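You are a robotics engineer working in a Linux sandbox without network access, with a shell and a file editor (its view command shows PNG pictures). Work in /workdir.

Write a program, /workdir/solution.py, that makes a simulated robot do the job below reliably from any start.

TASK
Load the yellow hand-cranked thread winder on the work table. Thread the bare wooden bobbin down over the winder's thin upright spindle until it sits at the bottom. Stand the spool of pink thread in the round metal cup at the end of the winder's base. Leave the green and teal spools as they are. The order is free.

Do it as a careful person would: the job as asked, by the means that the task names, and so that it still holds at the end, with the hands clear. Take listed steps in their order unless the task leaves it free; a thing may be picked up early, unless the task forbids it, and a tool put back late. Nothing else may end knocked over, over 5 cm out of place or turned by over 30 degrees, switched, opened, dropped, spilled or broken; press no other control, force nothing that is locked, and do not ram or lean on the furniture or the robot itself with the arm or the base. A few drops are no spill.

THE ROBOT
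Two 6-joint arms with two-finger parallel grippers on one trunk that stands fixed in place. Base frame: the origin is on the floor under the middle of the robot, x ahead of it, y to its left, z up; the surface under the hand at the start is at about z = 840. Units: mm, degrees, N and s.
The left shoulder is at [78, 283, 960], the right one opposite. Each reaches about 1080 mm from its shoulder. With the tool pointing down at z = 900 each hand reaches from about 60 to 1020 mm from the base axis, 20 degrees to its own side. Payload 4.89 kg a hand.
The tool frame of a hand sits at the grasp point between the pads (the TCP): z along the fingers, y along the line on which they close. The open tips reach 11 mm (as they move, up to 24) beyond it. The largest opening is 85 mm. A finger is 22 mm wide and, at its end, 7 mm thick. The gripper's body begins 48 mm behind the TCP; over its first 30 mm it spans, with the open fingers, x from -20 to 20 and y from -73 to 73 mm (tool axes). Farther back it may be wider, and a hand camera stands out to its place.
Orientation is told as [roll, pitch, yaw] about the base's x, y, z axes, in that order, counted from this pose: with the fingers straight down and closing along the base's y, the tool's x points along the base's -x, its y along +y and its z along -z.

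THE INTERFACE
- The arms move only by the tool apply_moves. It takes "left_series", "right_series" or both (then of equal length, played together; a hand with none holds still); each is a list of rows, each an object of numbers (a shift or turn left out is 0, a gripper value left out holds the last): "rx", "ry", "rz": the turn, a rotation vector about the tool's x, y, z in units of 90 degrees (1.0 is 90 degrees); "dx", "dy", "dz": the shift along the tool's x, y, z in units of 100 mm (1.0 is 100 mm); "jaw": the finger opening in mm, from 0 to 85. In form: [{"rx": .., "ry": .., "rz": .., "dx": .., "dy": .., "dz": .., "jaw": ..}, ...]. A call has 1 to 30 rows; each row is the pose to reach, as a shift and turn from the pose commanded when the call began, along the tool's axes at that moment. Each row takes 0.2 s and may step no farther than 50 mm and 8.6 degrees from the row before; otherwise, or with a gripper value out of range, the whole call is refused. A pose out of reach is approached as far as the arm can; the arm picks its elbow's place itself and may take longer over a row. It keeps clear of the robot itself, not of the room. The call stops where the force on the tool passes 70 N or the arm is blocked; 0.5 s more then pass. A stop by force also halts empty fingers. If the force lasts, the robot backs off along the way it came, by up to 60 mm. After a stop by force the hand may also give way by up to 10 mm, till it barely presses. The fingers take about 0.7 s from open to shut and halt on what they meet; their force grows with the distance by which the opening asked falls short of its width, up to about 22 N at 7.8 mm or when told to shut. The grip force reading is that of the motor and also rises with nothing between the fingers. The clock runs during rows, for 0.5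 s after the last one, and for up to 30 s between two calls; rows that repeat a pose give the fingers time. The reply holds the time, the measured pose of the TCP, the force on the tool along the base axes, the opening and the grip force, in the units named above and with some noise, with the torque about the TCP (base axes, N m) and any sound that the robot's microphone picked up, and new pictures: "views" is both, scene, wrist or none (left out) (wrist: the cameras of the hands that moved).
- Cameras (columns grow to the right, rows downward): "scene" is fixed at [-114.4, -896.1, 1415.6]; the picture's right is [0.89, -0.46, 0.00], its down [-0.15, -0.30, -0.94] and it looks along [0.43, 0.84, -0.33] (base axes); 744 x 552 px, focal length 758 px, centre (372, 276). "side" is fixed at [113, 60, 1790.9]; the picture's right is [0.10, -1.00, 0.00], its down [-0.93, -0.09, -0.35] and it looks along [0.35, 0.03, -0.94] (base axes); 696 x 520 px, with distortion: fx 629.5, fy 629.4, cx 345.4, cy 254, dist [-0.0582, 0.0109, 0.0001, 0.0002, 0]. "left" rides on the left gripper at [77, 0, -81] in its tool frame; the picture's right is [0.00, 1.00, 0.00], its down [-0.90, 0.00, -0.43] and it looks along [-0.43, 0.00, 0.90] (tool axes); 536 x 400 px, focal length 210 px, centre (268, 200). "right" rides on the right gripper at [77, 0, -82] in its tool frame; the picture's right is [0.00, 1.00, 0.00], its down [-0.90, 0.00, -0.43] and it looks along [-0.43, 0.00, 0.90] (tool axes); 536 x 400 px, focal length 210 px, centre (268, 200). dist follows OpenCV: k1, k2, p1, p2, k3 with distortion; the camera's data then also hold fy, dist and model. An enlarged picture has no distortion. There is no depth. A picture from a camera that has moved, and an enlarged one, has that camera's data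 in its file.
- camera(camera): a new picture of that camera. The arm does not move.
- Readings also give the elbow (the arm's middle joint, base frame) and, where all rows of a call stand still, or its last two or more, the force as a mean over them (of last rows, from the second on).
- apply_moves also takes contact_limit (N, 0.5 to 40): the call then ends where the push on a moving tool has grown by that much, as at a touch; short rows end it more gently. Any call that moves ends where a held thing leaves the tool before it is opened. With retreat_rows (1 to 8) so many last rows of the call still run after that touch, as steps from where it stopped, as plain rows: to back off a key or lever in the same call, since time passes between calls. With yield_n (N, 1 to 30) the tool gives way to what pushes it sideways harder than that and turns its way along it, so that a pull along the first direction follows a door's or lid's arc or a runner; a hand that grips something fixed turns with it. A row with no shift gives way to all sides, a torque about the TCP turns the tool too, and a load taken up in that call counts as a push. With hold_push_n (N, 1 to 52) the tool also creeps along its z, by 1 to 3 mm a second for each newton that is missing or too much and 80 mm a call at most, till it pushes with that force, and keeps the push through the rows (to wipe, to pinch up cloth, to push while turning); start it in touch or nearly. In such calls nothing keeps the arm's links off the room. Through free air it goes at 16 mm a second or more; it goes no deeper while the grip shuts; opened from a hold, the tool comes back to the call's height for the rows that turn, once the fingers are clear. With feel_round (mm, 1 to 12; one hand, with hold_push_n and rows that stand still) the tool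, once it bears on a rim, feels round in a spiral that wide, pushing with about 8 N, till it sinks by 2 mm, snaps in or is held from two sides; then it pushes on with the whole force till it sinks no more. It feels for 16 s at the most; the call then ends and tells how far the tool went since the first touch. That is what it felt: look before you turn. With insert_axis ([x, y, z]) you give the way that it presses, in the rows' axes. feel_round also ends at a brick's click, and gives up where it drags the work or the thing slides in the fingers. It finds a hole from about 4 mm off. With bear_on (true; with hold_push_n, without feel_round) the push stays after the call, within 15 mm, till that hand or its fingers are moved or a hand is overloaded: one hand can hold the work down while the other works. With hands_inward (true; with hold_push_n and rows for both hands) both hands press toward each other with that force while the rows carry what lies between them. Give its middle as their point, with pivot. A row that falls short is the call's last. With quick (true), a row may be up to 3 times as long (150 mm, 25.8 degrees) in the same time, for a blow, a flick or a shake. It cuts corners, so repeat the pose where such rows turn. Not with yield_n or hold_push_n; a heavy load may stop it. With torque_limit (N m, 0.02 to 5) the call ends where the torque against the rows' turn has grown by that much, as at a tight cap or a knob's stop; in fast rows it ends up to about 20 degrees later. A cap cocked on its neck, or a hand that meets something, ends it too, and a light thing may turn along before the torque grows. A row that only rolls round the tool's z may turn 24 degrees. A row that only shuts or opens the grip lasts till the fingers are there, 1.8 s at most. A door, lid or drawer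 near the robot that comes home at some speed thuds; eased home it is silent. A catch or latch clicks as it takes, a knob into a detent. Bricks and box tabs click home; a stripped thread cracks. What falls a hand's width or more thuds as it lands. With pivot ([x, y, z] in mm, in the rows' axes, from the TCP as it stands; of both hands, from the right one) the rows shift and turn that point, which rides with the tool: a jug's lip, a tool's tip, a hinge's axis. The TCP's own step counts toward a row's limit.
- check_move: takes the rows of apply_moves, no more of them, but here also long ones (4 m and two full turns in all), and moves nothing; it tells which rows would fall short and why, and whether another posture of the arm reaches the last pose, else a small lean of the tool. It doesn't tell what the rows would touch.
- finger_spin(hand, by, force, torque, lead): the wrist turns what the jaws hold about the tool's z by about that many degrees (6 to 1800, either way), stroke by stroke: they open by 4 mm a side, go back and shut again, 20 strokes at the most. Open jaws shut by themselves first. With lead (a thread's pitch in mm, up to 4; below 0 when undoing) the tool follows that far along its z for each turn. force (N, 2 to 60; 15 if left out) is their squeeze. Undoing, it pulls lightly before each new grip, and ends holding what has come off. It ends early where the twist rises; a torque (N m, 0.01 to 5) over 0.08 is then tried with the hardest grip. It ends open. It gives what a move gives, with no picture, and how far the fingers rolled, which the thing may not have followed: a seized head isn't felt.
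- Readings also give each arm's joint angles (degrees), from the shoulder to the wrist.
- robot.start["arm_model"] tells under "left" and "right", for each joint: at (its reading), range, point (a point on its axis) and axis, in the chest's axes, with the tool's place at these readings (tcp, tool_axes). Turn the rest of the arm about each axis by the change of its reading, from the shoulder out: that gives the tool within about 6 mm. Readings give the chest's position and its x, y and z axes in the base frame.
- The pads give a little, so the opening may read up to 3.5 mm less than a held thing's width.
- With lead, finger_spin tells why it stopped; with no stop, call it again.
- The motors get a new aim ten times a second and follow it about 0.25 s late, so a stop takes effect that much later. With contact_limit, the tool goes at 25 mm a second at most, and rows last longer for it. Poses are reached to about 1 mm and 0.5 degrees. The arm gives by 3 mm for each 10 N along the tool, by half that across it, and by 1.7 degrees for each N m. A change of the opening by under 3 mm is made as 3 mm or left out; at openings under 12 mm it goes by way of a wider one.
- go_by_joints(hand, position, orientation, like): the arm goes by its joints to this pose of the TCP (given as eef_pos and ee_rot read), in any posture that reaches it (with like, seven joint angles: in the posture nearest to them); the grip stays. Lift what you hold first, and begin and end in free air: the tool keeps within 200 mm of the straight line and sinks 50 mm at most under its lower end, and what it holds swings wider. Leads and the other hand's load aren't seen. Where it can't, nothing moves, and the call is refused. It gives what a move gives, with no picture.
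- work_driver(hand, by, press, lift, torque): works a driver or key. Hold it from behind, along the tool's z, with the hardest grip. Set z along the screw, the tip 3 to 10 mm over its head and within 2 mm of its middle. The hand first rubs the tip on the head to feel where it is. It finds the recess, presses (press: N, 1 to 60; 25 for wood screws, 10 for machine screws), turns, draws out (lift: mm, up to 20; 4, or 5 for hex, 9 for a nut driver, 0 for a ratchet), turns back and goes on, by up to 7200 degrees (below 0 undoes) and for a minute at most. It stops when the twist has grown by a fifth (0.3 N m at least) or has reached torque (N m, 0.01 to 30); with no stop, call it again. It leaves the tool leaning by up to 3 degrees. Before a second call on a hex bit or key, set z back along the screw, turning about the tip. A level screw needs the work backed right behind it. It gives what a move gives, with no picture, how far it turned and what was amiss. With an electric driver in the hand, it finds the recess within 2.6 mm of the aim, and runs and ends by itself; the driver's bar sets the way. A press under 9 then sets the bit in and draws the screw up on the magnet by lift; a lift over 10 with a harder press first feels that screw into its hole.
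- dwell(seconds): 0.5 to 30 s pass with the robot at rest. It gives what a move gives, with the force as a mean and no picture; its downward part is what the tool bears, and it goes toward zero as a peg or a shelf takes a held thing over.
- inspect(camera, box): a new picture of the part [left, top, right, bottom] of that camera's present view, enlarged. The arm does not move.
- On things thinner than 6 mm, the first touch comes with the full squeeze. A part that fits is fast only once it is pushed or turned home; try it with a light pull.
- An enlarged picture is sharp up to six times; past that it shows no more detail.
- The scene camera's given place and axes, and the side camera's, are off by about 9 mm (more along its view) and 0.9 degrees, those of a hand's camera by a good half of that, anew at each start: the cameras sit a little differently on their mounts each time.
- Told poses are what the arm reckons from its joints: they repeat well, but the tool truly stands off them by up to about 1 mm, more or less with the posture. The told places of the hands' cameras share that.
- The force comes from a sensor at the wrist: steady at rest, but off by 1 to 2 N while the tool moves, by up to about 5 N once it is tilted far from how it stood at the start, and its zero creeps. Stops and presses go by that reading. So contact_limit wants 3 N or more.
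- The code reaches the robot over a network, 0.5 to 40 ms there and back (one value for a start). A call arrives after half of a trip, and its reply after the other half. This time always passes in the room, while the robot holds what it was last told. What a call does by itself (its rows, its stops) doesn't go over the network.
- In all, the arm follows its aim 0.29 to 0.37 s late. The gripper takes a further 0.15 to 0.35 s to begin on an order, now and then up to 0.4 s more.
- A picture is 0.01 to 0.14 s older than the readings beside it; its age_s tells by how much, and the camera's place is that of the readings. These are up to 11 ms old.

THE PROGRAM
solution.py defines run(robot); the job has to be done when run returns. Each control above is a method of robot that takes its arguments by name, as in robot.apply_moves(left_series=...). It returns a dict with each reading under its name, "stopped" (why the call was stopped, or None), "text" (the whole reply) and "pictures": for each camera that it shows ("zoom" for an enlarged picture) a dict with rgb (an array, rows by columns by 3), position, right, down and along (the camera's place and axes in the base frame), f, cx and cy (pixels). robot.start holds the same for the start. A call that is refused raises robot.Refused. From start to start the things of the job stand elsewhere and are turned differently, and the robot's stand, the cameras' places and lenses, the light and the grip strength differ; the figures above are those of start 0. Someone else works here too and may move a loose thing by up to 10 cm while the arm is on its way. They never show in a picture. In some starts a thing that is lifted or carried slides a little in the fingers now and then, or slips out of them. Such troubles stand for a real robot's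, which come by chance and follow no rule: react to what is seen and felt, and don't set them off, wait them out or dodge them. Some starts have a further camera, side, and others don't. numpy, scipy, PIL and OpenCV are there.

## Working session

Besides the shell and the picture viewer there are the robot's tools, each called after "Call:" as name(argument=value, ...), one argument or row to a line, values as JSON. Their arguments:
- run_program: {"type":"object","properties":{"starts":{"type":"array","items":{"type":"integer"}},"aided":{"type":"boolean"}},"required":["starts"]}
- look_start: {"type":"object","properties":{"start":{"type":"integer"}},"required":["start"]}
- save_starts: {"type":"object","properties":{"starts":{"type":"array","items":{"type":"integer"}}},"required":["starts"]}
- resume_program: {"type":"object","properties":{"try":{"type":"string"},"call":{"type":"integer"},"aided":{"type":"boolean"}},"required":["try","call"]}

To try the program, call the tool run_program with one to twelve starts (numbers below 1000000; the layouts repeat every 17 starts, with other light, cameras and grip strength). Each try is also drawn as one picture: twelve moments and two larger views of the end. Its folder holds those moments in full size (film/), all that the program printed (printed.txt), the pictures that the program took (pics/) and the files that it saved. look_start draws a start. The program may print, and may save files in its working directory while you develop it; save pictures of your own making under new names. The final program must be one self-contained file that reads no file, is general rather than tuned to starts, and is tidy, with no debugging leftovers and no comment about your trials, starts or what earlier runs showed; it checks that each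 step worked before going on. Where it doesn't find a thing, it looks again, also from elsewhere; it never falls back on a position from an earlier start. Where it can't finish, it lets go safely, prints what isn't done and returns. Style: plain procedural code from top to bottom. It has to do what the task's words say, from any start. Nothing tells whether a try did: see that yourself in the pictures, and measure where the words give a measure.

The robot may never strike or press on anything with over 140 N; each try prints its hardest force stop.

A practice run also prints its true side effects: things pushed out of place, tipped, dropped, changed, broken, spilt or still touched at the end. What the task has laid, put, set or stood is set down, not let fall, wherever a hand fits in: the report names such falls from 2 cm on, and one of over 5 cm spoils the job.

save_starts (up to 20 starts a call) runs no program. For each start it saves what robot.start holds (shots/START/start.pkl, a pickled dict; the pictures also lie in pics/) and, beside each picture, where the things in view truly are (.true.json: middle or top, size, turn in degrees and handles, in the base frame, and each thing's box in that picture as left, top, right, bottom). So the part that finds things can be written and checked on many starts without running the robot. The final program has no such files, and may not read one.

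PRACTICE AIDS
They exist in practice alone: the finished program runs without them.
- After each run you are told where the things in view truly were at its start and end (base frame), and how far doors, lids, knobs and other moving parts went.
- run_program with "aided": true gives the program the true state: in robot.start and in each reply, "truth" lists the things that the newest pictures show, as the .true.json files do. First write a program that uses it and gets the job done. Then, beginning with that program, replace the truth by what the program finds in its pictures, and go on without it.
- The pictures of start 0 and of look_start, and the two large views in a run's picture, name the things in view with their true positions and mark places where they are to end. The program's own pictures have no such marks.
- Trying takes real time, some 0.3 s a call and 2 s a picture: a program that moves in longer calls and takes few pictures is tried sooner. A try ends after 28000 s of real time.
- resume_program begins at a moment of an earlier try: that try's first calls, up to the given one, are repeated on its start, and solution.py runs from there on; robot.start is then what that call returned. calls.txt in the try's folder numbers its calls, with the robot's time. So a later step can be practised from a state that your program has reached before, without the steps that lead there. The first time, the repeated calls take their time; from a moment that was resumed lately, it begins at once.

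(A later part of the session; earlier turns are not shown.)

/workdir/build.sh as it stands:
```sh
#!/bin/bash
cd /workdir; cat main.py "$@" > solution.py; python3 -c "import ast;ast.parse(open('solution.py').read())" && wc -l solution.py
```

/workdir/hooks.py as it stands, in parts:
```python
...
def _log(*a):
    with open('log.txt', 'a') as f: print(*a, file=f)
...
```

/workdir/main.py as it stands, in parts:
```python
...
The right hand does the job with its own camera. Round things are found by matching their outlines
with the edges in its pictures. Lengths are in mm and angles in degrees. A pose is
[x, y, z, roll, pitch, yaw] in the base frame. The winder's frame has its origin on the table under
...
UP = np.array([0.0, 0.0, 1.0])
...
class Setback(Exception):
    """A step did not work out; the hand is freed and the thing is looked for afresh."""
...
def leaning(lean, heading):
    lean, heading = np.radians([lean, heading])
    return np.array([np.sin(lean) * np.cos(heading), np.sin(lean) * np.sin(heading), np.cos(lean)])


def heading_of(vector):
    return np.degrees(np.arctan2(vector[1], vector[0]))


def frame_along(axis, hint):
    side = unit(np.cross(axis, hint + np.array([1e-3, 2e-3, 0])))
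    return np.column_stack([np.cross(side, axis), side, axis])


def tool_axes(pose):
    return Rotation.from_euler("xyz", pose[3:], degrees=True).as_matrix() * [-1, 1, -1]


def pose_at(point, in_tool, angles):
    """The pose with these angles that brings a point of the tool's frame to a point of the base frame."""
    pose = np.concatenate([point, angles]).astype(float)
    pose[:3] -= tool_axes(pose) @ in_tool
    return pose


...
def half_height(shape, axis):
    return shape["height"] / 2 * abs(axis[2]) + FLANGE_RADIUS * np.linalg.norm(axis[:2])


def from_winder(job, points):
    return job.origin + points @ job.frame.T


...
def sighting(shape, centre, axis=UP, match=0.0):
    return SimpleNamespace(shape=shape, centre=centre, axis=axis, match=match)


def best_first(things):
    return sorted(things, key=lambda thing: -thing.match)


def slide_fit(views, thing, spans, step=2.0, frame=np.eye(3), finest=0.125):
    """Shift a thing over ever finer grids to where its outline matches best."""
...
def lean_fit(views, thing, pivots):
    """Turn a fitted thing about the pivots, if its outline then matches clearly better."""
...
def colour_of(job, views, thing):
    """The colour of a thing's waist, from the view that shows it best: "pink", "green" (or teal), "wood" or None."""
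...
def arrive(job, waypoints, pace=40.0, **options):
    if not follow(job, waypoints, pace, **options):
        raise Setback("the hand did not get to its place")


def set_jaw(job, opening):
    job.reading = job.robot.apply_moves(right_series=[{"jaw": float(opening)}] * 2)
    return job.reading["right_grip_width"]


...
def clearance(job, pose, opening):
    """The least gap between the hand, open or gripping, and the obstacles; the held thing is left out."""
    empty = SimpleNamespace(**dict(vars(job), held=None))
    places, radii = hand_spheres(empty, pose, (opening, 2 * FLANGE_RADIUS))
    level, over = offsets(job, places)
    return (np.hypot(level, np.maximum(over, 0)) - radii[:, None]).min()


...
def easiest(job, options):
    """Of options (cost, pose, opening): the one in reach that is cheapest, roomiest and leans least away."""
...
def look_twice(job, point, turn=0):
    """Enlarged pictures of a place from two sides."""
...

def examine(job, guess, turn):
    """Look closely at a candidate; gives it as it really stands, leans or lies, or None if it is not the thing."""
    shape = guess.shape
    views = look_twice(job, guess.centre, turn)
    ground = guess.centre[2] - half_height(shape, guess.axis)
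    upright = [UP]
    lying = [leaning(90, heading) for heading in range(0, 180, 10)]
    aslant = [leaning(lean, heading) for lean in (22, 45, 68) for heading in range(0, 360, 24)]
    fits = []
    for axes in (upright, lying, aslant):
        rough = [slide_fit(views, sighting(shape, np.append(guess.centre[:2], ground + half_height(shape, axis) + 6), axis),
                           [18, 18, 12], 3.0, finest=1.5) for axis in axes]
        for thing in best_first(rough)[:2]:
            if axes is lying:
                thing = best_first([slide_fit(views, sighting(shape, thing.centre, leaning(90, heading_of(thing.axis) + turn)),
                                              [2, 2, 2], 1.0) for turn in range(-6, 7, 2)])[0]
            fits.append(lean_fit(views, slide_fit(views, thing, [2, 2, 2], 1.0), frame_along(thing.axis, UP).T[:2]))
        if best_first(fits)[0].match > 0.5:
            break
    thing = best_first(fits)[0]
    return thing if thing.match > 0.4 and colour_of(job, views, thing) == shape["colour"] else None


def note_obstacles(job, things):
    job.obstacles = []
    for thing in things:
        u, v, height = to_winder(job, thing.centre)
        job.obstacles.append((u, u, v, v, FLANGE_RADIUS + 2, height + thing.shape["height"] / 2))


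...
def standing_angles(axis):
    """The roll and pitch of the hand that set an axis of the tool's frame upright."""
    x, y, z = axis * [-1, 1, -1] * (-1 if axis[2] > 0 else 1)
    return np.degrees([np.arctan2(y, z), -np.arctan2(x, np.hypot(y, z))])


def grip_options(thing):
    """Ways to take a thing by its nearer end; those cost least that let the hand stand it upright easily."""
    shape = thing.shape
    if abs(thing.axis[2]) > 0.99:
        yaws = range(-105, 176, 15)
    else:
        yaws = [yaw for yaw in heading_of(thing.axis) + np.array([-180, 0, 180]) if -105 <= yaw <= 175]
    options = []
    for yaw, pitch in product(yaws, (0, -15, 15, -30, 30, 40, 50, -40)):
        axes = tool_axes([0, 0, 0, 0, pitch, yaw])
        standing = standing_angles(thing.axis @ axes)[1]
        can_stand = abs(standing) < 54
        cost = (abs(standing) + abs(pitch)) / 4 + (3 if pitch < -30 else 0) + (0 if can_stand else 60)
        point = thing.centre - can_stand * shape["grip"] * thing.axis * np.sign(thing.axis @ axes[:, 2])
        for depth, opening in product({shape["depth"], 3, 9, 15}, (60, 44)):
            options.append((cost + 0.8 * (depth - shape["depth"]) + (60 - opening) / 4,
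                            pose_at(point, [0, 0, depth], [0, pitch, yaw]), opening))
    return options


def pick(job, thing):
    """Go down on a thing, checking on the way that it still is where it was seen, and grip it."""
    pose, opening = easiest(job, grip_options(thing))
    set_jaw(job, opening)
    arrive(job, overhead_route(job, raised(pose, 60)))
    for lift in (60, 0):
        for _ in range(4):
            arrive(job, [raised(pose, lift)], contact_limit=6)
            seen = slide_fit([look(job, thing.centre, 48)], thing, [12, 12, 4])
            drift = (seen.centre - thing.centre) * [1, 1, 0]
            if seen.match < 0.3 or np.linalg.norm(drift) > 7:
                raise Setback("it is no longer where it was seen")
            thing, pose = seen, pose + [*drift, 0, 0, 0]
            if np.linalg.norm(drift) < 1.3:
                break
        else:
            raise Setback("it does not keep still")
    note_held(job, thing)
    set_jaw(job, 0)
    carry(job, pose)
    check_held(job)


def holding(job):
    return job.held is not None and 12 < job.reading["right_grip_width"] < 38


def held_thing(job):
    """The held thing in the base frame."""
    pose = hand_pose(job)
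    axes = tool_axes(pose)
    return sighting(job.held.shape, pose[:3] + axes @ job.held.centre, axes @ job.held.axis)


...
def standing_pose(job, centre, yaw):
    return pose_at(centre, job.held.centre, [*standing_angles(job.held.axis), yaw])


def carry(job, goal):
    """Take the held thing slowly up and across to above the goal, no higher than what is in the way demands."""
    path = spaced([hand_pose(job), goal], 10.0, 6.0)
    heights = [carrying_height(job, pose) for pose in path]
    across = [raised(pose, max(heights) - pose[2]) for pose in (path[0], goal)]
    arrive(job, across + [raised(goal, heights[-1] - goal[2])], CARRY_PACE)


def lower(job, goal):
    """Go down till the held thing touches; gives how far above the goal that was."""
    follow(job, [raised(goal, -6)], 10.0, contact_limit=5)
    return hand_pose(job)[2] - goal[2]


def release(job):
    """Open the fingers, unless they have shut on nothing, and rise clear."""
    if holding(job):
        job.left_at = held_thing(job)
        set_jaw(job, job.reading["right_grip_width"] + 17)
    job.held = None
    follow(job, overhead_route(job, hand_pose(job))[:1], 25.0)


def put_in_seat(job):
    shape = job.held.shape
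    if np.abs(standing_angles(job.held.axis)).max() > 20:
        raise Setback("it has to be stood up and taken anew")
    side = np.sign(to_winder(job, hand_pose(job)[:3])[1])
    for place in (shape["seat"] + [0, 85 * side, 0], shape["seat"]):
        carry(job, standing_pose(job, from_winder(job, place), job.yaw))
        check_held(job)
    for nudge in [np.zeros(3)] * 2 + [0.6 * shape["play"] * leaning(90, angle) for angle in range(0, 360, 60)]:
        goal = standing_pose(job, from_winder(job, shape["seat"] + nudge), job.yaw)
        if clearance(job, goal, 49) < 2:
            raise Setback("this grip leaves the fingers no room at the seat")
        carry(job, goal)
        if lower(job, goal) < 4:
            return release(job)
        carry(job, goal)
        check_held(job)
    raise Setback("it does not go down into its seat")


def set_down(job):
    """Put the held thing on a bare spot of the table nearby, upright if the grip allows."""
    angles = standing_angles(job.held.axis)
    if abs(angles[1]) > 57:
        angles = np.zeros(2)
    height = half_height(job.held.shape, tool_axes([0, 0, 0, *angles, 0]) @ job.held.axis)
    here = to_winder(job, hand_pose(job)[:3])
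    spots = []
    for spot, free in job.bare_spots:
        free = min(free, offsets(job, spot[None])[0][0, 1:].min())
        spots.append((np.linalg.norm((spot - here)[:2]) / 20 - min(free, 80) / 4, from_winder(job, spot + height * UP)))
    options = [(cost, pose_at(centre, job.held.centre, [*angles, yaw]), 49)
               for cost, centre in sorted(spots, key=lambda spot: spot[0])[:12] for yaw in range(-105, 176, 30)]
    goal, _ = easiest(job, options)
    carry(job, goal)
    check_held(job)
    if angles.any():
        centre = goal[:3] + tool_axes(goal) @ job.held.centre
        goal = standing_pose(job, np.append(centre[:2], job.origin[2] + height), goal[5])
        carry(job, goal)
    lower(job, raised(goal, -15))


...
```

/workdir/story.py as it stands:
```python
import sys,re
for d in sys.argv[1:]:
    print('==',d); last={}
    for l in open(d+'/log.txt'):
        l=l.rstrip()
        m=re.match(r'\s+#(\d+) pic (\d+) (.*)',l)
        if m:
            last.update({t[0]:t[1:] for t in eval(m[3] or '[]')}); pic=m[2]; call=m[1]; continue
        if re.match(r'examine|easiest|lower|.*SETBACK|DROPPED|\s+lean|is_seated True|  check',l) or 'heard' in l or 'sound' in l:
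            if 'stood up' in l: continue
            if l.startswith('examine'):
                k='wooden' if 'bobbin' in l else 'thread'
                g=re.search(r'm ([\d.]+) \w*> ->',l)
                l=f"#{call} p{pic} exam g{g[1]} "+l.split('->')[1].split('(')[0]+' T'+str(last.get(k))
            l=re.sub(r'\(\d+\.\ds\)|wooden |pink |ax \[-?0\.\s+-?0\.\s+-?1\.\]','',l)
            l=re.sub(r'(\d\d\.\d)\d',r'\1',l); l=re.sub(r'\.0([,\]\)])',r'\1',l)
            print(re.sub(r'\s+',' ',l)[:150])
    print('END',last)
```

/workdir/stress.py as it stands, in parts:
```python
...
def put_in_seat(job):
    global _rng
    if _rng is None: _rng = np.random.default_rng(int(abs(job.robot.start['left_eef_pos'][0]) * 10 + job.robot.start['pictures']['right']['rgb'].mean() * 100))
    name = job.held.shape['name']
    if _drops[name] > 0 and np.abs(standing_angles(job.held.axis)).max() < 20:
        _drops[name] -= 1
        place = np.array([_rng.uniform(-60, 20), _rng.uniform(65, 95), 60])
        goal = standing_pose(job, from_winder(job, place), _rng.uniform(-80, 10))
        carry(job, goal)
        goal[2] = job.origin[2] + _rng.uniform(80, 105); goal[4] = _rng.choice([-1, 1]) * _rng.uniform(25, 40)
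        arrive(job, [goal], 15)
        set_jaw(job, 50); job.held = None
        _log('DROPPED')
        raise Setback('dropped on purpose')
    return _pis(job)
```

```bash
cd /workdir && python3 story.py runs/008_start3 | cut -c1-220 | tail -70
```

```text
== runs/008_start3
#32 p15 exam g0.65 <bobbin [362.8 82.0 859.6] m 0.75 > T([363, 83, 860], 0, -143)
easiest [362.8 82.0 870.1 0. 0. -30. ] open 60 gap 6.9 
DROPPED
#59 p24 exam g0.37 <bobbin [399.7 55.4 854.5] ax [-0.72 0.69 0. ] m 0.74 > T([400, 57, 855], 90, -134)
easiest [379.4 74.9 866.0 0. -40. -44. ] open 44 gap 2.6 
easiest [ 350.9 30.4 888.8 -0.25 49.8 -105. ] open 49 gap 26.8 
lower 14.4 
#83 p30 exam g0.00 <bobbin [352.9 39.2 859.5 ] m 0.69 > T([353, 41, 860], 0, -173)
easiest [352.9 39.2 870. 0. 0. -45. ] open 60 gap 6.8 
DROPPED
 lean <bobbin [388.4 35.5 854.1] ax [-0.17 0.98 0. ] m 0.72 >
#110 p39 exam g0.37 <bobbin [388.4 35.5 854.1] ax [-0.17 0.98 0. ] m 0.72 > T([389, 37, 855], 90, -170)
easiest [388.4 35.5 869.1 0. 0. -80. ] open 60 gap 6.0 
easiest [367.7 27.9 870.5 0. 0. -45. ] open 49 gap 7.3 
lower 13.1 
#131 p45 exam g0.00 <bobbin [366.0 27.7 855.1] ax [-0.72 0.69 0. ] m 0.68 > T([367, 29, 855], 90, -135)
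easiest [345.8 47.3 866.6 0. -40. -44. ] open 60 gap 3.2 
easiest [ 350.4 30.0 888.9 0.46 49.6 -105. ] open 49 gap 26.9 
lower 14.5 
#146 p49 exam g0.00 <bobbin [352.8 40.1 859.5] m 0.69 > T([355, 42, 878], 179, 97)
easiest [352.8 40.1 870.0 0. 0. -45. ] open 60 gap 6.9 
lower -0.6 
#169 p56 exam g0.00 <bobbin [452.7 111.9 935.8] m 0.64 > T([452, 114, 970], 180, 96)
is_seated True 
#169 p56 exam g0.48 <spool [502.6 -92.6 864.2] m 0.62 > T([503, -91, 865], 0, 112)
easiest [502.6 -92.6 882.2 0. 0. 15. ] open 60 gap 17.7 
DROPPED
 lean <spool [407.8 54.1 855.5] ax [-0.88 0.47 0.03] m 0.54 >
#169 p56 exam g0.35 <spool [408.3 54.0 854.9] ax [-0.87 0.5 0. ] m 0.73 > T([503, -91, 865], 0, 112)
 check right hand would fall short: row 7, 8 (row 7: joint 6 at its end (1 is at the shoulder); short by 1.0 mm and 76.0 degrees; another posture of t
easiest [387.0 66.3 866.4 0. -40. -30. ] open 44 gap 3.0 
 lean <spool [409.5 50.6 863.8] ax [-0.81 0.47 0.34] m 0.64 >
easiest [ 323. 60.4 895.9 0.24 30. -105. ] open 49 gap 31.5 
lower 14.8 
#169 p56 exam g0.00 <spool [320.1 52.8 864.7] m 0.60 > T([503, -91, 865], 0, 112)
easiest [320.1 52.8 882.7 0. 0. -45. ] open 60 gap 19.6 
lower -1.1 
#169 p56 exam g0.00 <spool [400.7 164.6 880.7] m 0.67 > T([503, -91, 865], 0, 112)
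is_seated True 
#169 p56 exam g0.64 <bobbin [452.7 111.8 935.9] m 0.67 > T([452, 114, 970], 180, 96)
is_seated True 
END {'wooden': ([452.0, 114.0, 970.0], 180, 96.0), 'thread': ([503.0, -91.0, 865.0], 0, 112.0)}
```

```bash
cd /workdir && grep -n -A14 '#167 ' runs/008_start3/log.txt | cut -c1-260; python3 story.py runs/008_start7 | cut -c1-220 | tail -40; ls runs/008_start3/pics | tail -8
```

```text
283:  #167 pic 55 [('wooden', [393.0, 53.0, 877.0], 180, 96.0), ('thread', [503.0, -91.0, 865.0], 0, 112.0)]
284-    fit in check_held <wooden bobbin [391.85  51.56 876.32] ax [-0. -0.  1.] m 0.68 >
285-check_held <wooden bobbin [-0.17 -1.14 10.69] ax [ 0.   -0.01 -1.  ] m 0.00 > abs [391.85  51.56 876.32] (0.3s)
286-  #168 t 282.7 [452.1, 113.3, 980.8] [-0.3, 0.1, -45.5] F [-0.5, 0.4, -0.5] w 31.6 30.4  
287-  #169 pic 56 [('wooden', [452.0, 114.0, 970.0], 180, 96.0), ('thread', [503.0, -91.0, 865.0], 0, 112.0)]
288-    fit in check_held <wooden bobbin [451.44 112.27 969.99] ax [-0. -0.  1.] m 0.60 >
289-check_held <wooden bobbin [-0.29 -1.14 10.81] ax [ 0.   -0.01 -1.  ] m 0.00 > abs [451.44 112.27 969.99] (0.3s)
290-  #170 t 284.4 [453.5, 113.3, 980.7] [-0.8, 0.2, -45.1] F [-0.5, 0.1, -0.1] w 31.6 30.1  
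291-  #171 t 286.7 [453.5, 113.0, 946.2] [-0.3, 0.1, -45.1] F [0.6, 0.0, 0.7] w 31.6 30.0 stopped in row 5 (right hand): the force on the tool changed by as muc 
292-lower -0.6 (0.0s)
293-  #172 t 288.1 [453.5, 113.0, 946.2] [-0.3, 0.1, -45.1] F [0.3, 0.2, 0.1] w 48.4 0.0  
294-  #173 t 289.7 [453.1, 113.0, 1040.3] [-0.3, 0.1, -45.1] F [0.3, 0.2, -0.8] w 48.4 0.0  
295-put_in_seat ok (0.7s)
296-  #174 t 290.7 [453.1, 113.0, 1040.0] [-0.3, 0.1, -45.1] F [0.2, 0.1, -0.7] w 48.4 0.0  
297-  #175 t 294.5 [425.3, 83.7, 1065.9] [0.1, 0.0, 45.1] F [-0.1, 0.5, 0.0] w 48.8 0.2  
== runs/008_start7
#32 p15 exam g0.61 <bobbin [345. 149.8 860] m 0.74 > T([345, 150, 860], 0, 8)
easiest [345. 149.8 870.5 0. 0. -45. ] open 60 gap 7.1 
DROPPED
#59 p24 exam g0.47 <bobbin [441.2 -13.9 855.1] ax [-0.44 0.9 0. ] m 0.80 > T([441, -14, 855], 90, -153)
easiest [428.9 11.3 866.6 0. -40. -64. ] open 60 gap 3.0 
 lean <bobbin [441.7 -16.1 869.5] ax [-0.44 0.89 0.11] m 0.74 >
easiest [ 413.9 10.1 891.6 0.01 43.9 -105. ] open 49 gap 24.6 
lower 14.4 
#82 p30 exam g0.00 <bobbin [416.8 20.5 860.3] m 0.69 > T([417, 21, 860], 180, -128)
easiest [416.8 20.5 870.8 0. 0. -45. ] open 60 gap 7.4 
pick SETBACK it is no longer where it was seen
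#101 p37 exam g0.71 <bobbin [453.2 -35.1 859.8] m 0.79 > T([453, -35, 860], 180, -125)
easiest [453.2 -35.1 870.3 0. 0. -30. ] open 60 gap 7.0 
DROPPED
#128 p46 exam g0.36 <bobbin [355. 82.8 854.8] ax [0.72 0.69 0. ] m 0.82 > T([355, 83, 855], 90, -46)
easiest [334.7 63.3 866.3 0. -40. 44. ] open 60 gap 2.7 
easiest [ 343.3 52.1 888.5 0.24 50. -105. ] open 49 gap 26.3 
lower 15.5 
#152 p52 exam g0.00 <bobbin [345.6 61.6 860.4] m 0.69 > T([346, 62, 860], 0, -172)
easiest [345.6 61.6 870.9 0. 0. -45. ] open 60 gap 7.5 
lower -0.7 
#175 p59 exam g0.00 <bobbin [488.3 148.5 935.7] m 0.72 > T([488, 149, 936], 0, -158)
is_seated True 
#189 p65 exam g0.46 <spool [495.7 -44.7 865.2] m 0.57 > T([496, -45, 865], 0, 124)
easiest [495.7 -44.7 883.2 0. 0. -45. ] open 60 gap 18.6 
#215 p74 exam g0.46 <spool [495.3 -45.0 865.7] m 0.52 > T([495, -45, 882], 0, 124)
easiest [495.3 -45.0 883.7 0. 0. -45. ] open 60 gap 19.1 
lower -1.4 
#238 p81 exam g0.00 <spool [435.8 201.0 881.5] m 0.64 > T([436, 201, 912], 1, 135)
is_seated True 
#243 p83 exam g0.72 <bobbin [488.1 148.6 935.9] m 0.77 > T([488, 149, 936], 0, -158)
is_seated True 
END {'wooden': ([488.0, 149.0, 936.0], 0, -158.0), 'thread': ([436.0, 201.0, 912.0], 1, 135.0)}
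304_zoom.json
304_zoom.png
306_zoom.json
306_zoom.png
309_zoom.json
309_zoom.png
312_zoom.json
312_zoom.png
```

```bash
cd /workdir && grep ' pic ' runs/008_start3/log.txt | sed -n 44,70p | cut -c1-200; echo; grep ' pic ' runs/008_start7/log.txt | tail -12 | cut -c1-200; ls runs/008_start3/pics | sed -n 100,125p
```

```text
  #129 pic 44 [('wooden', [367.0, 29.0, 855.0], 90, -135.0), ('thread', [503.0, -91.0, 865.0], 0, 112.0)]
  #131 pic 45 [('wooden', [367.0, 29.0, 855.0], 90, -135.0), ('thread', [503.0, -91.0, 865.0], 0, 112.0)]
  #136 pic 46 [('wooden', [367.0, 29.0, 855.0], 90, -135.0), ('thread', [503.0, -91.0, 865.0], 0, 112.0)]
  #138 pic 47 [('wooden', [367.0, 29.0, 855.0], 90, -135.0), ('thread', [503.0, -91.0, 865.0], 0, 112.0)]
  #141 pic 48 [('wooden', [366.0, 28.0, 872.0], 91, -136.0), ('thread', [503.0, -91.0, 865.0], 0, 112.0)]
  #146 pic 49 [('wooden', [355.0, 42.0, 878.0], 179, 97.0), ('thread', [503.0, -91.0, 865.0], 0, 112.0)]
  #153 pic 50 
  #155 pic 51 
  #160 pic 52 
  #162 pic 53 
  #165 pic 54 [('wooden', [352.0, 41.0, 876.0], 179, 97.0), ('thread', [503.0, -91.0, 865.0], 0, 112.0)]
  #167 pic 55 [('wooden', [393.0, 53.0, 877.0], 180, 96.0), ('thread', [503.0, -91.0, 865.0], 0, 112.0)]
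  #169 pic 56 [('wooden', [452.0, 114.0, 970.0], 180, 96.0), ('thread', [503.0, -91.0, 865.0], 0, 112.0)]
  #176 pic 57 
  #178 pic 58 
  #182 pic 59 
  #184 pic 60 
  #186 pic 61 
  #188 pic 62 
  #190 pic 63 
  #192 pic 64 
  #197 pic 65 
  #199 pic 66 
  #202 pic 67 
  #209 pic 68 
  #211 pic 69 
  #213 pic 70 

  #211 pic 72 [('wooden', [488.0, 149.0, 936.0], 0, -158.0)]
  #213 pic 73 [('wooden', [488.0, 149.0, 936.0], 0, -158.0)]
  #215 pic 74 [('wooden', [488.0, 149.0, 936.0], 0, -158.0)]
  #220 pic 75 [('wooden', [488.0, 149.0, 936.0], 0, -158.0)]
  #222 pic 76 [('wooden', [488.0, 149.0, 936.0], 0, -158.0)]
  #225 pic 77 [('wooden', [488.0, 149.0, 936.0], 0, -158.0), ('thread', [496.0, -46.0, 883.0], 1, 135.0)]
  #227 pic 78 [('wooden', [488.0, 149.0, 936.0], 0, -158.0)]
  #229 pic 79 [('wooden', [488.0, 149.0, 936.0], 0, -158.0), ('thread', [436.0, 201.0, 912.0], 1, 135.0)]
  #236 pic 80 [('wooden', [488.0, 149.0, 936.0], 0, -158.0)]
  #238 pic 81 [('wooden', [488.0, 149.0, 936.0], 0, -158.0)]
  #241 pic 82 [('wooden', [488.0, 149.0, 936.0], 0, -158.0)]
  #243 pic 83 [('wooden', [488.0, 149.0, 936.0], 0, -158.0)]
164_zoom.png
166_zoom.json
166_zoom.png
169_zoom.json
169_zoom.png
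175_zoom.json
175_zoom.png
183_zoom.json
183_zoom.png
185_zoom.json
185_zoom.png
190_zoom.json
190_zoom.png
193_zoom.json
193_zoom.png
196_zoom.json
196_zoom.png
198_zoom.json
198_zoom.png
200_zoom.json
200_zoom.png
208_zoom.json
208_zoom.png
210_zoom.json
210_zoom.png
215_zoom.json
```

```bash
cd /workdir && grep -l "left the tool" runs/*/log.txt; for f in runs/00[4-7]*/printed.txt; do echo "$f: $(cat $f | tr '\n' '|' | cut -c1-330)"; done
```

```text
runs/004_start2/log.txt
runs/004_start5/log.txt
runs/004_start6/log.txt
runs/004_start7/log.txt
runs/004_start8/log.txt
runs/007_start1/log.txt
runs/007_start2/log.txt
runs/007_start8/log.txt
runs/008_start10/log.txt
runs/008_start7/log.txt
runs/004_start1/printed.txt: 
runs/004_start2/printed.txt: 
runs/004_start3/printed.txt: 
runs/004_start5/printed.txt: 
runs/004_start6/printed.txt: 
runs/004_start7/printed.txt: 
runs/004_start8/printed.txt: 
runs/004_start9/printed.txt: 
runs/005_start8/printed.txt: {'stopped': None, 'text': ['every row is in reach'], 'every row is in reach': '', 'truth': [{'name': 'wooden bobbin', 'centre': [334.0, -5.0, 860.0], 'size': [32.0, 32.0, 40.0], 'yaw': 148.0, 'tilt': 0, 'foot_top_z': [840.0, 880.0]}, {'name': 'winder spindle', 'top': [523.0, 113.0, 916.0], 'size': [40.0, 40.0], 'yaw': -45.0}, {'
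runs/006_start0/printed.txt: The winder is loaded.|
runs/007_start1/printed.txt: The wooden bobbin: stopped in row 7 (right hand): the held thing left the tool; the commanded pose is now the measured one|The wooden bobbin: it has to be stood up and taken anew|The wooden bobbin: it has to be stood up and taken anew|Setting down: stopped in row 5 (right hand): the held thing left the tool; the commanded pose i
runs/007_start2/printed.txt: The wooden bobbin: it is no longer where it was seen|The wooden bobbin: stopped in row 4 (right hand): the held thing left the tool; the commanded pose is now the measured one|The winder is loaded.|
runs/007_start3/printed.txt: The winder is loaded.|
runs/007_start5/printed.txt: The wooden bobbin: it is no longer where it was seen|The winder is loaded.|
runs/007_start6/printed.txt: The pink spool: it is no longer where it was seen|The winder is loaded.|
runs/007_start7/printed.txt: The winder is loaded.|
runs/007_start8/printed.txt: The wooden bobbin: it is no longer where it was seen|The wooden bobbin: stopped in row 7 (right hand): the held thing left the tool; the commanded pose is now the measured one|The wooden bobbin: it is no longer where it was seen|The wooden bobbin: it is no longer where it was seen|The wooden bobbin: it does not keep still|The wo
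runs/007_start9/printed.txt: The pink spool: it is no longer where it was seen|The winder is loaded.|
```

View /workdir/start0/pics/000_side.png

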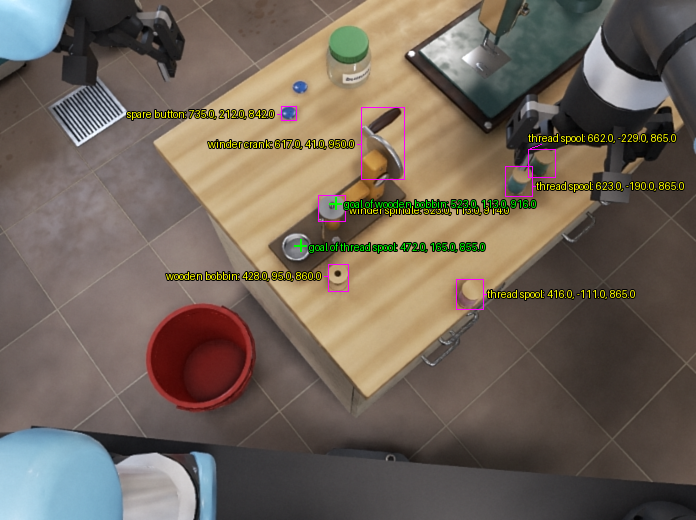

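```bash
cd /workdir && for r in 007_start1 007_start2 007_start8 008_start10 008_start7; do echo == $r; grep -m1 measure_winder runs/$r/log.txt | cut -c1-100; grep -B3 -A9 "left the tool" runs/$r/log.txt | grep -E "left the tool| pic " | cut -c1-170 | sed 's/stopped in row//; s/(right hand): the held thing//' | head -14; done
```

```text
== 007_start1
measure_winder origin [487.42  76.86 840.32] u [-0.7   0.71  0.  ] mount [-0.56 -0.44  7.73  0.25  0
  #43 pic 19 [('wooden', [428.0, 18.0, 876.0], 0, -43.0), ('thread', [414.0, -123.0, 865.0], 0, -7.0)]
  #44 t 60.0 [442.4, 31.2, 945.6] [0.0, -0.1, -45.4] F [-0.1, 0.1, 0.1] w 0.0 24.3  7  left the tool; the comma 
put_in_seat SETBACK  7  left the tool; the commanded pose is now the measured one
  #48 pic 20 [('wooden', [446.0, 18.0, 855.0], 90, 43.0), ('thread', [414.0, -123.0, 865.0], 0, -7.0)]
  #50 pic 21 [('wooden', [446.0, 18.0, 855.0], 90, 43.0), ('thread', [414.0, -123.0, 865.0], 0, -7.0)]
  #110 t 173.2 [397.4, -2.8, 904.6] [0.0, -29.9, -52.8] F [-0.4, 0.6, -0.1] w 0.0 24.7  5  left the tool; the comma 
set_down SETBACK  5  left the tool; the commanded pose is now the measured one
  #114 pic 44 [('wooden', [433.0, -37.0, 860.0], 0, 73.0), ('thread', [414.0, -123.0, 865.0], 0, -7.0)]
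  #116 pic 45 [('wooden', [433.0, -37.0, 860.0], 0, 73.0), ('thread', [414.0, -123.0, 865.0], 0, -7.0)]
== 007_start2
measure_winder origin [451.78 112.43 840.57] u [-0.7   0.71  0.  ] mount [-4.02  0.83 -5.72 -0.66  0
  #65 pic 28 [('wooden', [392.0, 53.0, 875.0], 0, -79.0), ('thread', [426.0, -114.0, 865.0], 0, 84.0)]
  #66 t 92.5 [396.8, 58.7, 927.1] [0.0, -0.1, -45.5] F [0.0, -0.8, 0.4] w 0.0 31.2  4  left the tool; the comma 
put_in_seat SETBACK  4  left the tool; the commanded pose is now the measured one
  #70 pic 29 [('wooden', [392.0, 53.0, 860.0], 0, -70.0), ('thread', [426.0, -114.0, 865.0], 0, 84.0)]
  #72 pic 30 [('wooden', [392.0, 53.0, 860.0], 0, -70.0), ('thread', [426.0, -114.0, 865.0], 0, 84.0)]
== 007_start8
measure_winder origin [523.68 112.47 840.53] u [-0.7   0.71  0.  ] mount [-1.53  0.69 -6.68 -0.93 -0
  #65 pic 28 [('wooden', [463.0, 54.0, 876.0], 0, 144.0), ('thread', [424.0, -107.0, 865.0], 0, 76.0)]
  #66 t 89.2 [482.5, 71.7, 953.2] [0.2, 0.0, -45.8] F [0.2, 0.1, 0.4] w 0.0 31.4  7  left the tool; the comma 
put_in_seat SETBACK  7  left the tool; the commanded pose is now the measured one
  #70 pic 29 [('wooden', [439.0, 52.0, 855.0], 90, 114.0), ('thread', [424.0, -107.0, 865.0], 0, 76.0)]
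  #72 pic 30 [('wooden', [439.0, 52.0, 855.0], 90, 114.0), ('thread', [424.0, -107.0, 865.0], 0, 76.0)]
== 008_start10
measure_winder origin [488.76  77.21 840.26] u [-0.71  0.71  0.  ] mount [-2.99 -0.25 -8.89 -0.53  0
  #225 t 383.5 [418.6, 24.2, 942.1] [0.3, 36.2, -69.2] F [1.6, -0.1, -0.4] w 0.0 32.6  7  left the tool; the comma 
  #230 pic 74 
  #232 pic 75 
  #234 pic 76 
== 008_start7
measure_winder origin [487.87 148.35 840.26] u [-0.71  0.71  0.  ] mount [-3.04  0.81 -8.52  0.07  0
  #200 t 340.7 [495.8, -45.4, 964.3] [0.1, 0.0, -45.2] F [0.2, 0.1, 0.2] w 0.0 21.9  5  left the tool; the comma 
  #205 pic 69 [('wooden', [488.0, 149.0, 936.0], 0, -158.0)]
  #207 pic 70 [('wooden', [488.0, 149.0, 936.0], 0, -158.0)]
  #209 pic 71 [('wooden', [488.0, 149.0, 936.0], 0, -158.0)]
```

```bash
cd /workdir && cp main.py main_v2.py && python3 - <<'EOF'
import re
s=open('main.py').read()

old=s[s.index("def examine(job, guess, turn):"):s.index("def note_obstacles")]
new='''def heading_fit(views, thing):
    """Turn a lying thing a little on the table, to where its outline matches best."""
    axes = [leaning(90, heading_of(thing.axis) + angle) for angle in range(-6, 7, 2)]
    return best_first(slide_fit(views, sighting(thing.shape, thing.centre, axis), [2, 2, 2], 1.0) for axis in axes)[0]


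def examine(job, guess, turn):
    """Look closely at a candidate; gives it as it really stands, leans or lies, or None if it is not the thing."""
    shape = guess.shape
    views = look_twice(job, guess.centre, turn)
    ground = guess.centre - half_height(shape, guess.axis) * UP
    upright = [UP]
    lying = [leaning(90, heading) for heading in range(0, 180, 10)]
    aslant = [leaning(lean, heading) for lean in (22, 45, 68) for heading in range(0, 360, 24)]
    fits = []
    for axes in (upright, lying, aslant):
        starts = [sighting(shape, ground + (half_height(shape, axis) + 6) * UP, axis) for axis in axes]
        for rough in best_first(slide_fit(views, start, [18, 18, 12], 3.0, finest=1.5) for start in starts)[:2]:
            fine = heading_fit(views, rough) if axes is lying else slide_fit(views, rough, [2, 2, 2], 1.0)
            fits.append(lean_fit(views, fine, frame_along(fine.axis, UP).T[:2]))
        if best_first(fits)[0].match > 0.5:
            break
    thing = best_first(fits)[0]
    thing.centre[2] = max(thing.centre[2], job.origin[2] + half_height(shape, thing.axis))
    return thing if thing.match > 0.4 and colour_of(job, views, thing) == shape["colour"] else None


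'''
s=s.replace(old,new)

old=s[s.index("def grip_options(thing):"):s.index("def pick(job, thing):")]
new='''def yaws_along(heading):
    return [yaw for yaw in heading % 180 + np.array([-180, 0]) if -105 <= yaw <= 175]


def side_grips(thing):
    """Ways to take a thing by its sides; those cost least that let the hand stand it upright easily."""
    shape = thing.shape
    yaws = range(-105, 176, 15) if abs(thing.axis[2]) > 0.99 else yaws_along(heading_of(thing.axis))
    options = []
    for yaw, pitch in product(yaws, (0, -15, 15, -30, 30, 40, 50, -40)):
        axes = tool_axes([0, 0, 0, 0, pitch, yaw])
        standing = abs(standing_angles(thing.axis @ axes)[1])
        near_end = -shape["grip"] * thing.axis * np.sign(thing.axis @ axes[:, 2])
        places = [(0, near_end)] if standing < 54 else [(60, 0), (66, near_end), (66, -near_end)]
        for (extra, place), depth, opening in product(places, {shape["depth"], 3, 9, 15}, (60, 44)):
            cost = (standing + abs(pitch) + 60 - opening) / 4 + 3 * (pitch < -30) + 0.8 * (depth - shape["depth"])
            options.append((cost + extra, pose_at(thing.centre + place, [0, 0, depth], [0, pitch, yaw]), opening))
    return options


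def face_grips(thing):
    """Ways to take a lying thing by its two faces, which serve to fetch it from a tight place."""
    options = []
    for yaw, pitch, aside, depth in product(yaws_along(heading_of(thing.axis) + 90), (0, -15, 15, -30, 30),
                                            (0, -6, 6), (15, 19)):
        pose = pose_at(thing.centre, [aside, 0, depth], [0, pitch, yaw])
        options.append((100 + abs(pitch) / 4 + abs(aside) / 2 + depth / 2, pose, thing.shape["height"] + 14))
    return options if abs(thing.axis[2]) < 0.2 else []


'''
s=s.replace(old,new)
s=s.replace("easiest(job, grip_options(thing))","easiest(job, side_grips(thing) + face_grips(thing))")
s=s.replace('12 < job.reading["right_grip_width"] < 38','12 < job.reading["right_grip_width"] < job.held.shape["height"] + 4')
s=s.replace("    if abs(angles[1]) > 57:","    if np.abs(angles).max() > 57:")
open('main.py','w').write(s)
EOF
cat > t12.py <<'EOF'
import numpy as np, sys, importlib
from types import SimpleNamespace
import main as M, main_v2 as O
def job():
    j=SimpleNamespace(origin=np.array([490,110,840.]),frame=M.frame_along(M.UP,np.array([-1,1,0.])),yaw=-45,obstacles=[],held=None)
    return j
def best(mod,j,opts):
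    r=[]
    for c,p,o in opts:
        g=mod.clearance(j,p,o)
        if g>2.5: r.append((c-min(g,14)+25*max(-M.tool_axes(p)[0,2],0)+abs(p[5]+45)/45,c,p,o,g))
    return min(r,key=lambda x:x[0]) if r else None
j=job()
for shape in (M.BOBBIN,M.SPOOL):
  for gap in (0,8,20):
    print(shape['name'],'gap',gap)
    for u in (-110,-70,-30,0,35,75):
        row=''
        for h in range(0,180,15):
            ax=M.leaning(90,h)
            v=37.5+gap+shape['height']/2*abs(ax[1])+15.7*abs(ax[0])
            t=M.sighting(shape,M.from_winder(j,np.array([u,v,16.])),j.frame@ax)
            a=best(O,j,O.grip_options(t)); b=best(M,j,M.side_grips(t)+M.face_grips(t))
            k=lambda x: '-' if x is None else 'S' if x[1]<58 else 'F' if x[3]==shape['height']+14 else 'r'
            row+=k(a)+k(b)+' '
        print('  u',u,row)
EOF
time python3 t12.py
```

```text
wooden bobbin gap 0
  u -110 -- -- -- SS SS SS SS SS SS -- -- -- 
  u -70 -- -- SS SS SS SS SS SS SS -F -F -F 
  u -30 -F -F SS SS SS SS SS SS SS SS -F -F 
  u 0 -F -F SS SS SS SS SS SS SS SS SS -F 
  u 35 -F -F SS SS SS SS SS SS SS SS SS -F 
  u 75 -F -F SS SS SS SS SS SS SS SS SS -F 
wooden bobbin gap 8
  u -110 -F -F SS SS SS SS SS SS SS SS -F -F 
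  u -70 -F SS SS SS SS SS SS SS SS SS -F -F 
  u -30 -F SS SS SS SS SS SS SS SS SS -F -F 
  u 0 -F SS SS SS SS SS SS SS SS SS SS -F 
  u 35 -F SS SS SS SS SS SS SS SS SS SS SS 
  u 75 -F SS SS SS SS SS SS SS SS SS SS SS 
wooden bobbin gap 20
  u -110 -F SS SS SS SS SS SS SS SS SS SS -F 
  u -70 -r SS SS SS SS SS SS SS SS SS SS -F 
  u -30 rr SS SS SS SS SS SS SS SS SS SS rr 
  u 0 -F SS SS SS SS SS SS SS SS SS SS SS 
  u 35 SS SS SS SS SS SS SS SS SS SS SS SS 
  u 75 SS SS SS SS SS SS SS SS SS SS SS SS 
pink spool gap 0
  u -110 -- -- -- SS SS SS SS SS SS -- -- -F 
  u -70 -F -- SS SS SS SS SS SS SS SS -F -F 
  u -30 -F -F SS SS SS SS SS SS SS SS -F -F 
  u 0 -F -F SS SS SS SS SS SS SS SS SS -F 
  u 35 -F -F SS SS SS SS SS SS SS SS SS -F 
  u 75 -F -F SS SS SS SS SS SS SS SS SS -F 
pink spool gap 8
  u -110 -F -F SS SS SS SS SS SS SS SS -F -F 
  u -70 -F SS SS SS SS SS SS SS SS SS -F -F 
  u -30 -F SS SS SS SS SS SS SS SS SS rr -F 
  u 0 -F SS SS SS SS SS SS SS SS SS SS -F 
  u 35 -F SS SS SS SS SS SS SS SS SS SS SS 
  u 75 -F SS SS SS SS SS SS SS SS SS SS SS 
pink spool gap 20
  u -110 -F SS SS SS SS SS SS SS SS SS SS -F 
  u -70 -r SS SS SS SS SS SS SS SS SS SS -F 
  u -30 rr SS SS SS SS SS SS SS SS SS SS rr 
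  u 0 -F SS SS SS SS SS SS SS SS SS SS SS 
  u 35 rr SS SS SS SS SS SS SS SS SS SS SS 
  u 75 SS SS SS SS SS SS SS SS SS SS SS SS 
real	0m28.952s
user	0m24.836s
sys	0m0.225s
```

```bash
cd /workdir && python3 - <<'EOF'
s=open('main.py').read()
s=s.replace('''def held_thing(job):''','''def opening_to_let_go(job):
    return job.reading["right_grip_width"] + 17


def held_thing(job):''')
s=s.replace('set_jaw(job, job.reading["right_grip_width"] + 17)','set_jaw(job, opening_to_let_go(job))')
s=s.replace('clearance(job, goal, 49) < 2','clearance(job, goal, opening_to_let_go(job)) < 2')
s=s.replace('[*angles, yaw]), 49)','[*angles, yaw]), opening_to_let_go(job))')
s=s.replace('[0, 85 * side, 0]','[0, 100 * side, 0]')
open('main.py','w').write(s)
EOF
cat > stress2.py <<'EOF'

# ---- practice only: lay things against the base on purpose
_rng = None
_drops = {'wooden bobbin': 1, 'pink spool': 1}
_lay = {'wooden bobbin': 1, 'pink spool': 1}
_pis = put_in_seat
def put_in_seat(job):
    global _rng
    if _rng is None: _rng = np.random.default_rng(int(abs(job.robot.start['left_eef_pos'][0]) * 10 + job.robot.start['pictures']['right']['rgb'].mean() * 100))
    name = job.held.shape['name']
    if _lay[name] > 0 and abs(job.held.axis[1]) > 0.9:
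        _lay[name] -= 1
        h = _rng.uniform(-12, 12); ax = leaning(90, h)
        v = 39 + job.held.shape['height'] / 2 * abs(ax[1]) + 16 * abs(ax[0])
        c = from_winder(job, np.array([_rng.uniform(-35, 75), v, 16]))
        goal, _ = easiest(job, [(abs(p), pose_at(c, job.held.centre, [0, p, y]), opening_to_let_go(job)) for y in yaws_along(h + 135 + 90) for p in (0, 15, -15, 30, -30)])
        carry(job, goal); lower(job, goal); release(job)
        _log('DROPPED against the base')
        job.left_at = None
        raise Setback('laid against the base on purpose')
    if _drops[name] > 0 and np.abs(standing_angles(job.held.axis)).max() < 20:
        _drops[name] -= 1
        place = np.array([_rng.uniform(-60, 20), _rng.uniform(95, 120), 60])
        goal = standing_pose(job, from_winder(job, place), _rng.uniform(-80, 10))
        carry(job, goal)
        goal[2] = job.origin[2] + _rng.uniform(70, 85); goal[4] = _rng.choice([-1, 1]) * _rng.uniform(38, 45)
        arrive(job, [goal], 15)
        set_jaw(job, 50); job.held = None
        _log('DROPPED')
        raise Setback('dropped on purpose')
    return _pis(job)
_sg = side_grips
def side_grips(thing):
    return [] if _lay[thing.shape['name']] > 0 and abs(thing.axis[2]) < 0.2 else _sg(thing)
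EOF
sed -i 's/m=re.match(r.\\s+#(\\d+) pic (\\d+) (.\*).,l)/m=re.match(r"\\s+#(\\d+) pic (\\d+) ?(.*)",l)/' story.py
sed -i "s/last.update({t\[0\]:t\[1:\] for t in eval(m\[3\] or '\[\]')}); pic/last={t[0]:t[1:] for t in eval(m[3] or '[]')}; pic/" story.py
sed -n 5,9p story.py; ./build.sh hooks.py stress2.py
```

```text
        l=l.rstrip()
        m=re.match(r"\s+#(\d+) pic (\d+) ?(.*)",l)
        if m:
            last={t[0]:t[1:] for t in eval(m[3] or '[]')}; pic=m[2]; call=m[1]; continue
        if re.match(r'examine|easiest|lower|.*SETBACK|DROPPED|\s+lean|is_seated True|  check',l) or 'heard' in l or 'sound' in l:
945 solution.py
```

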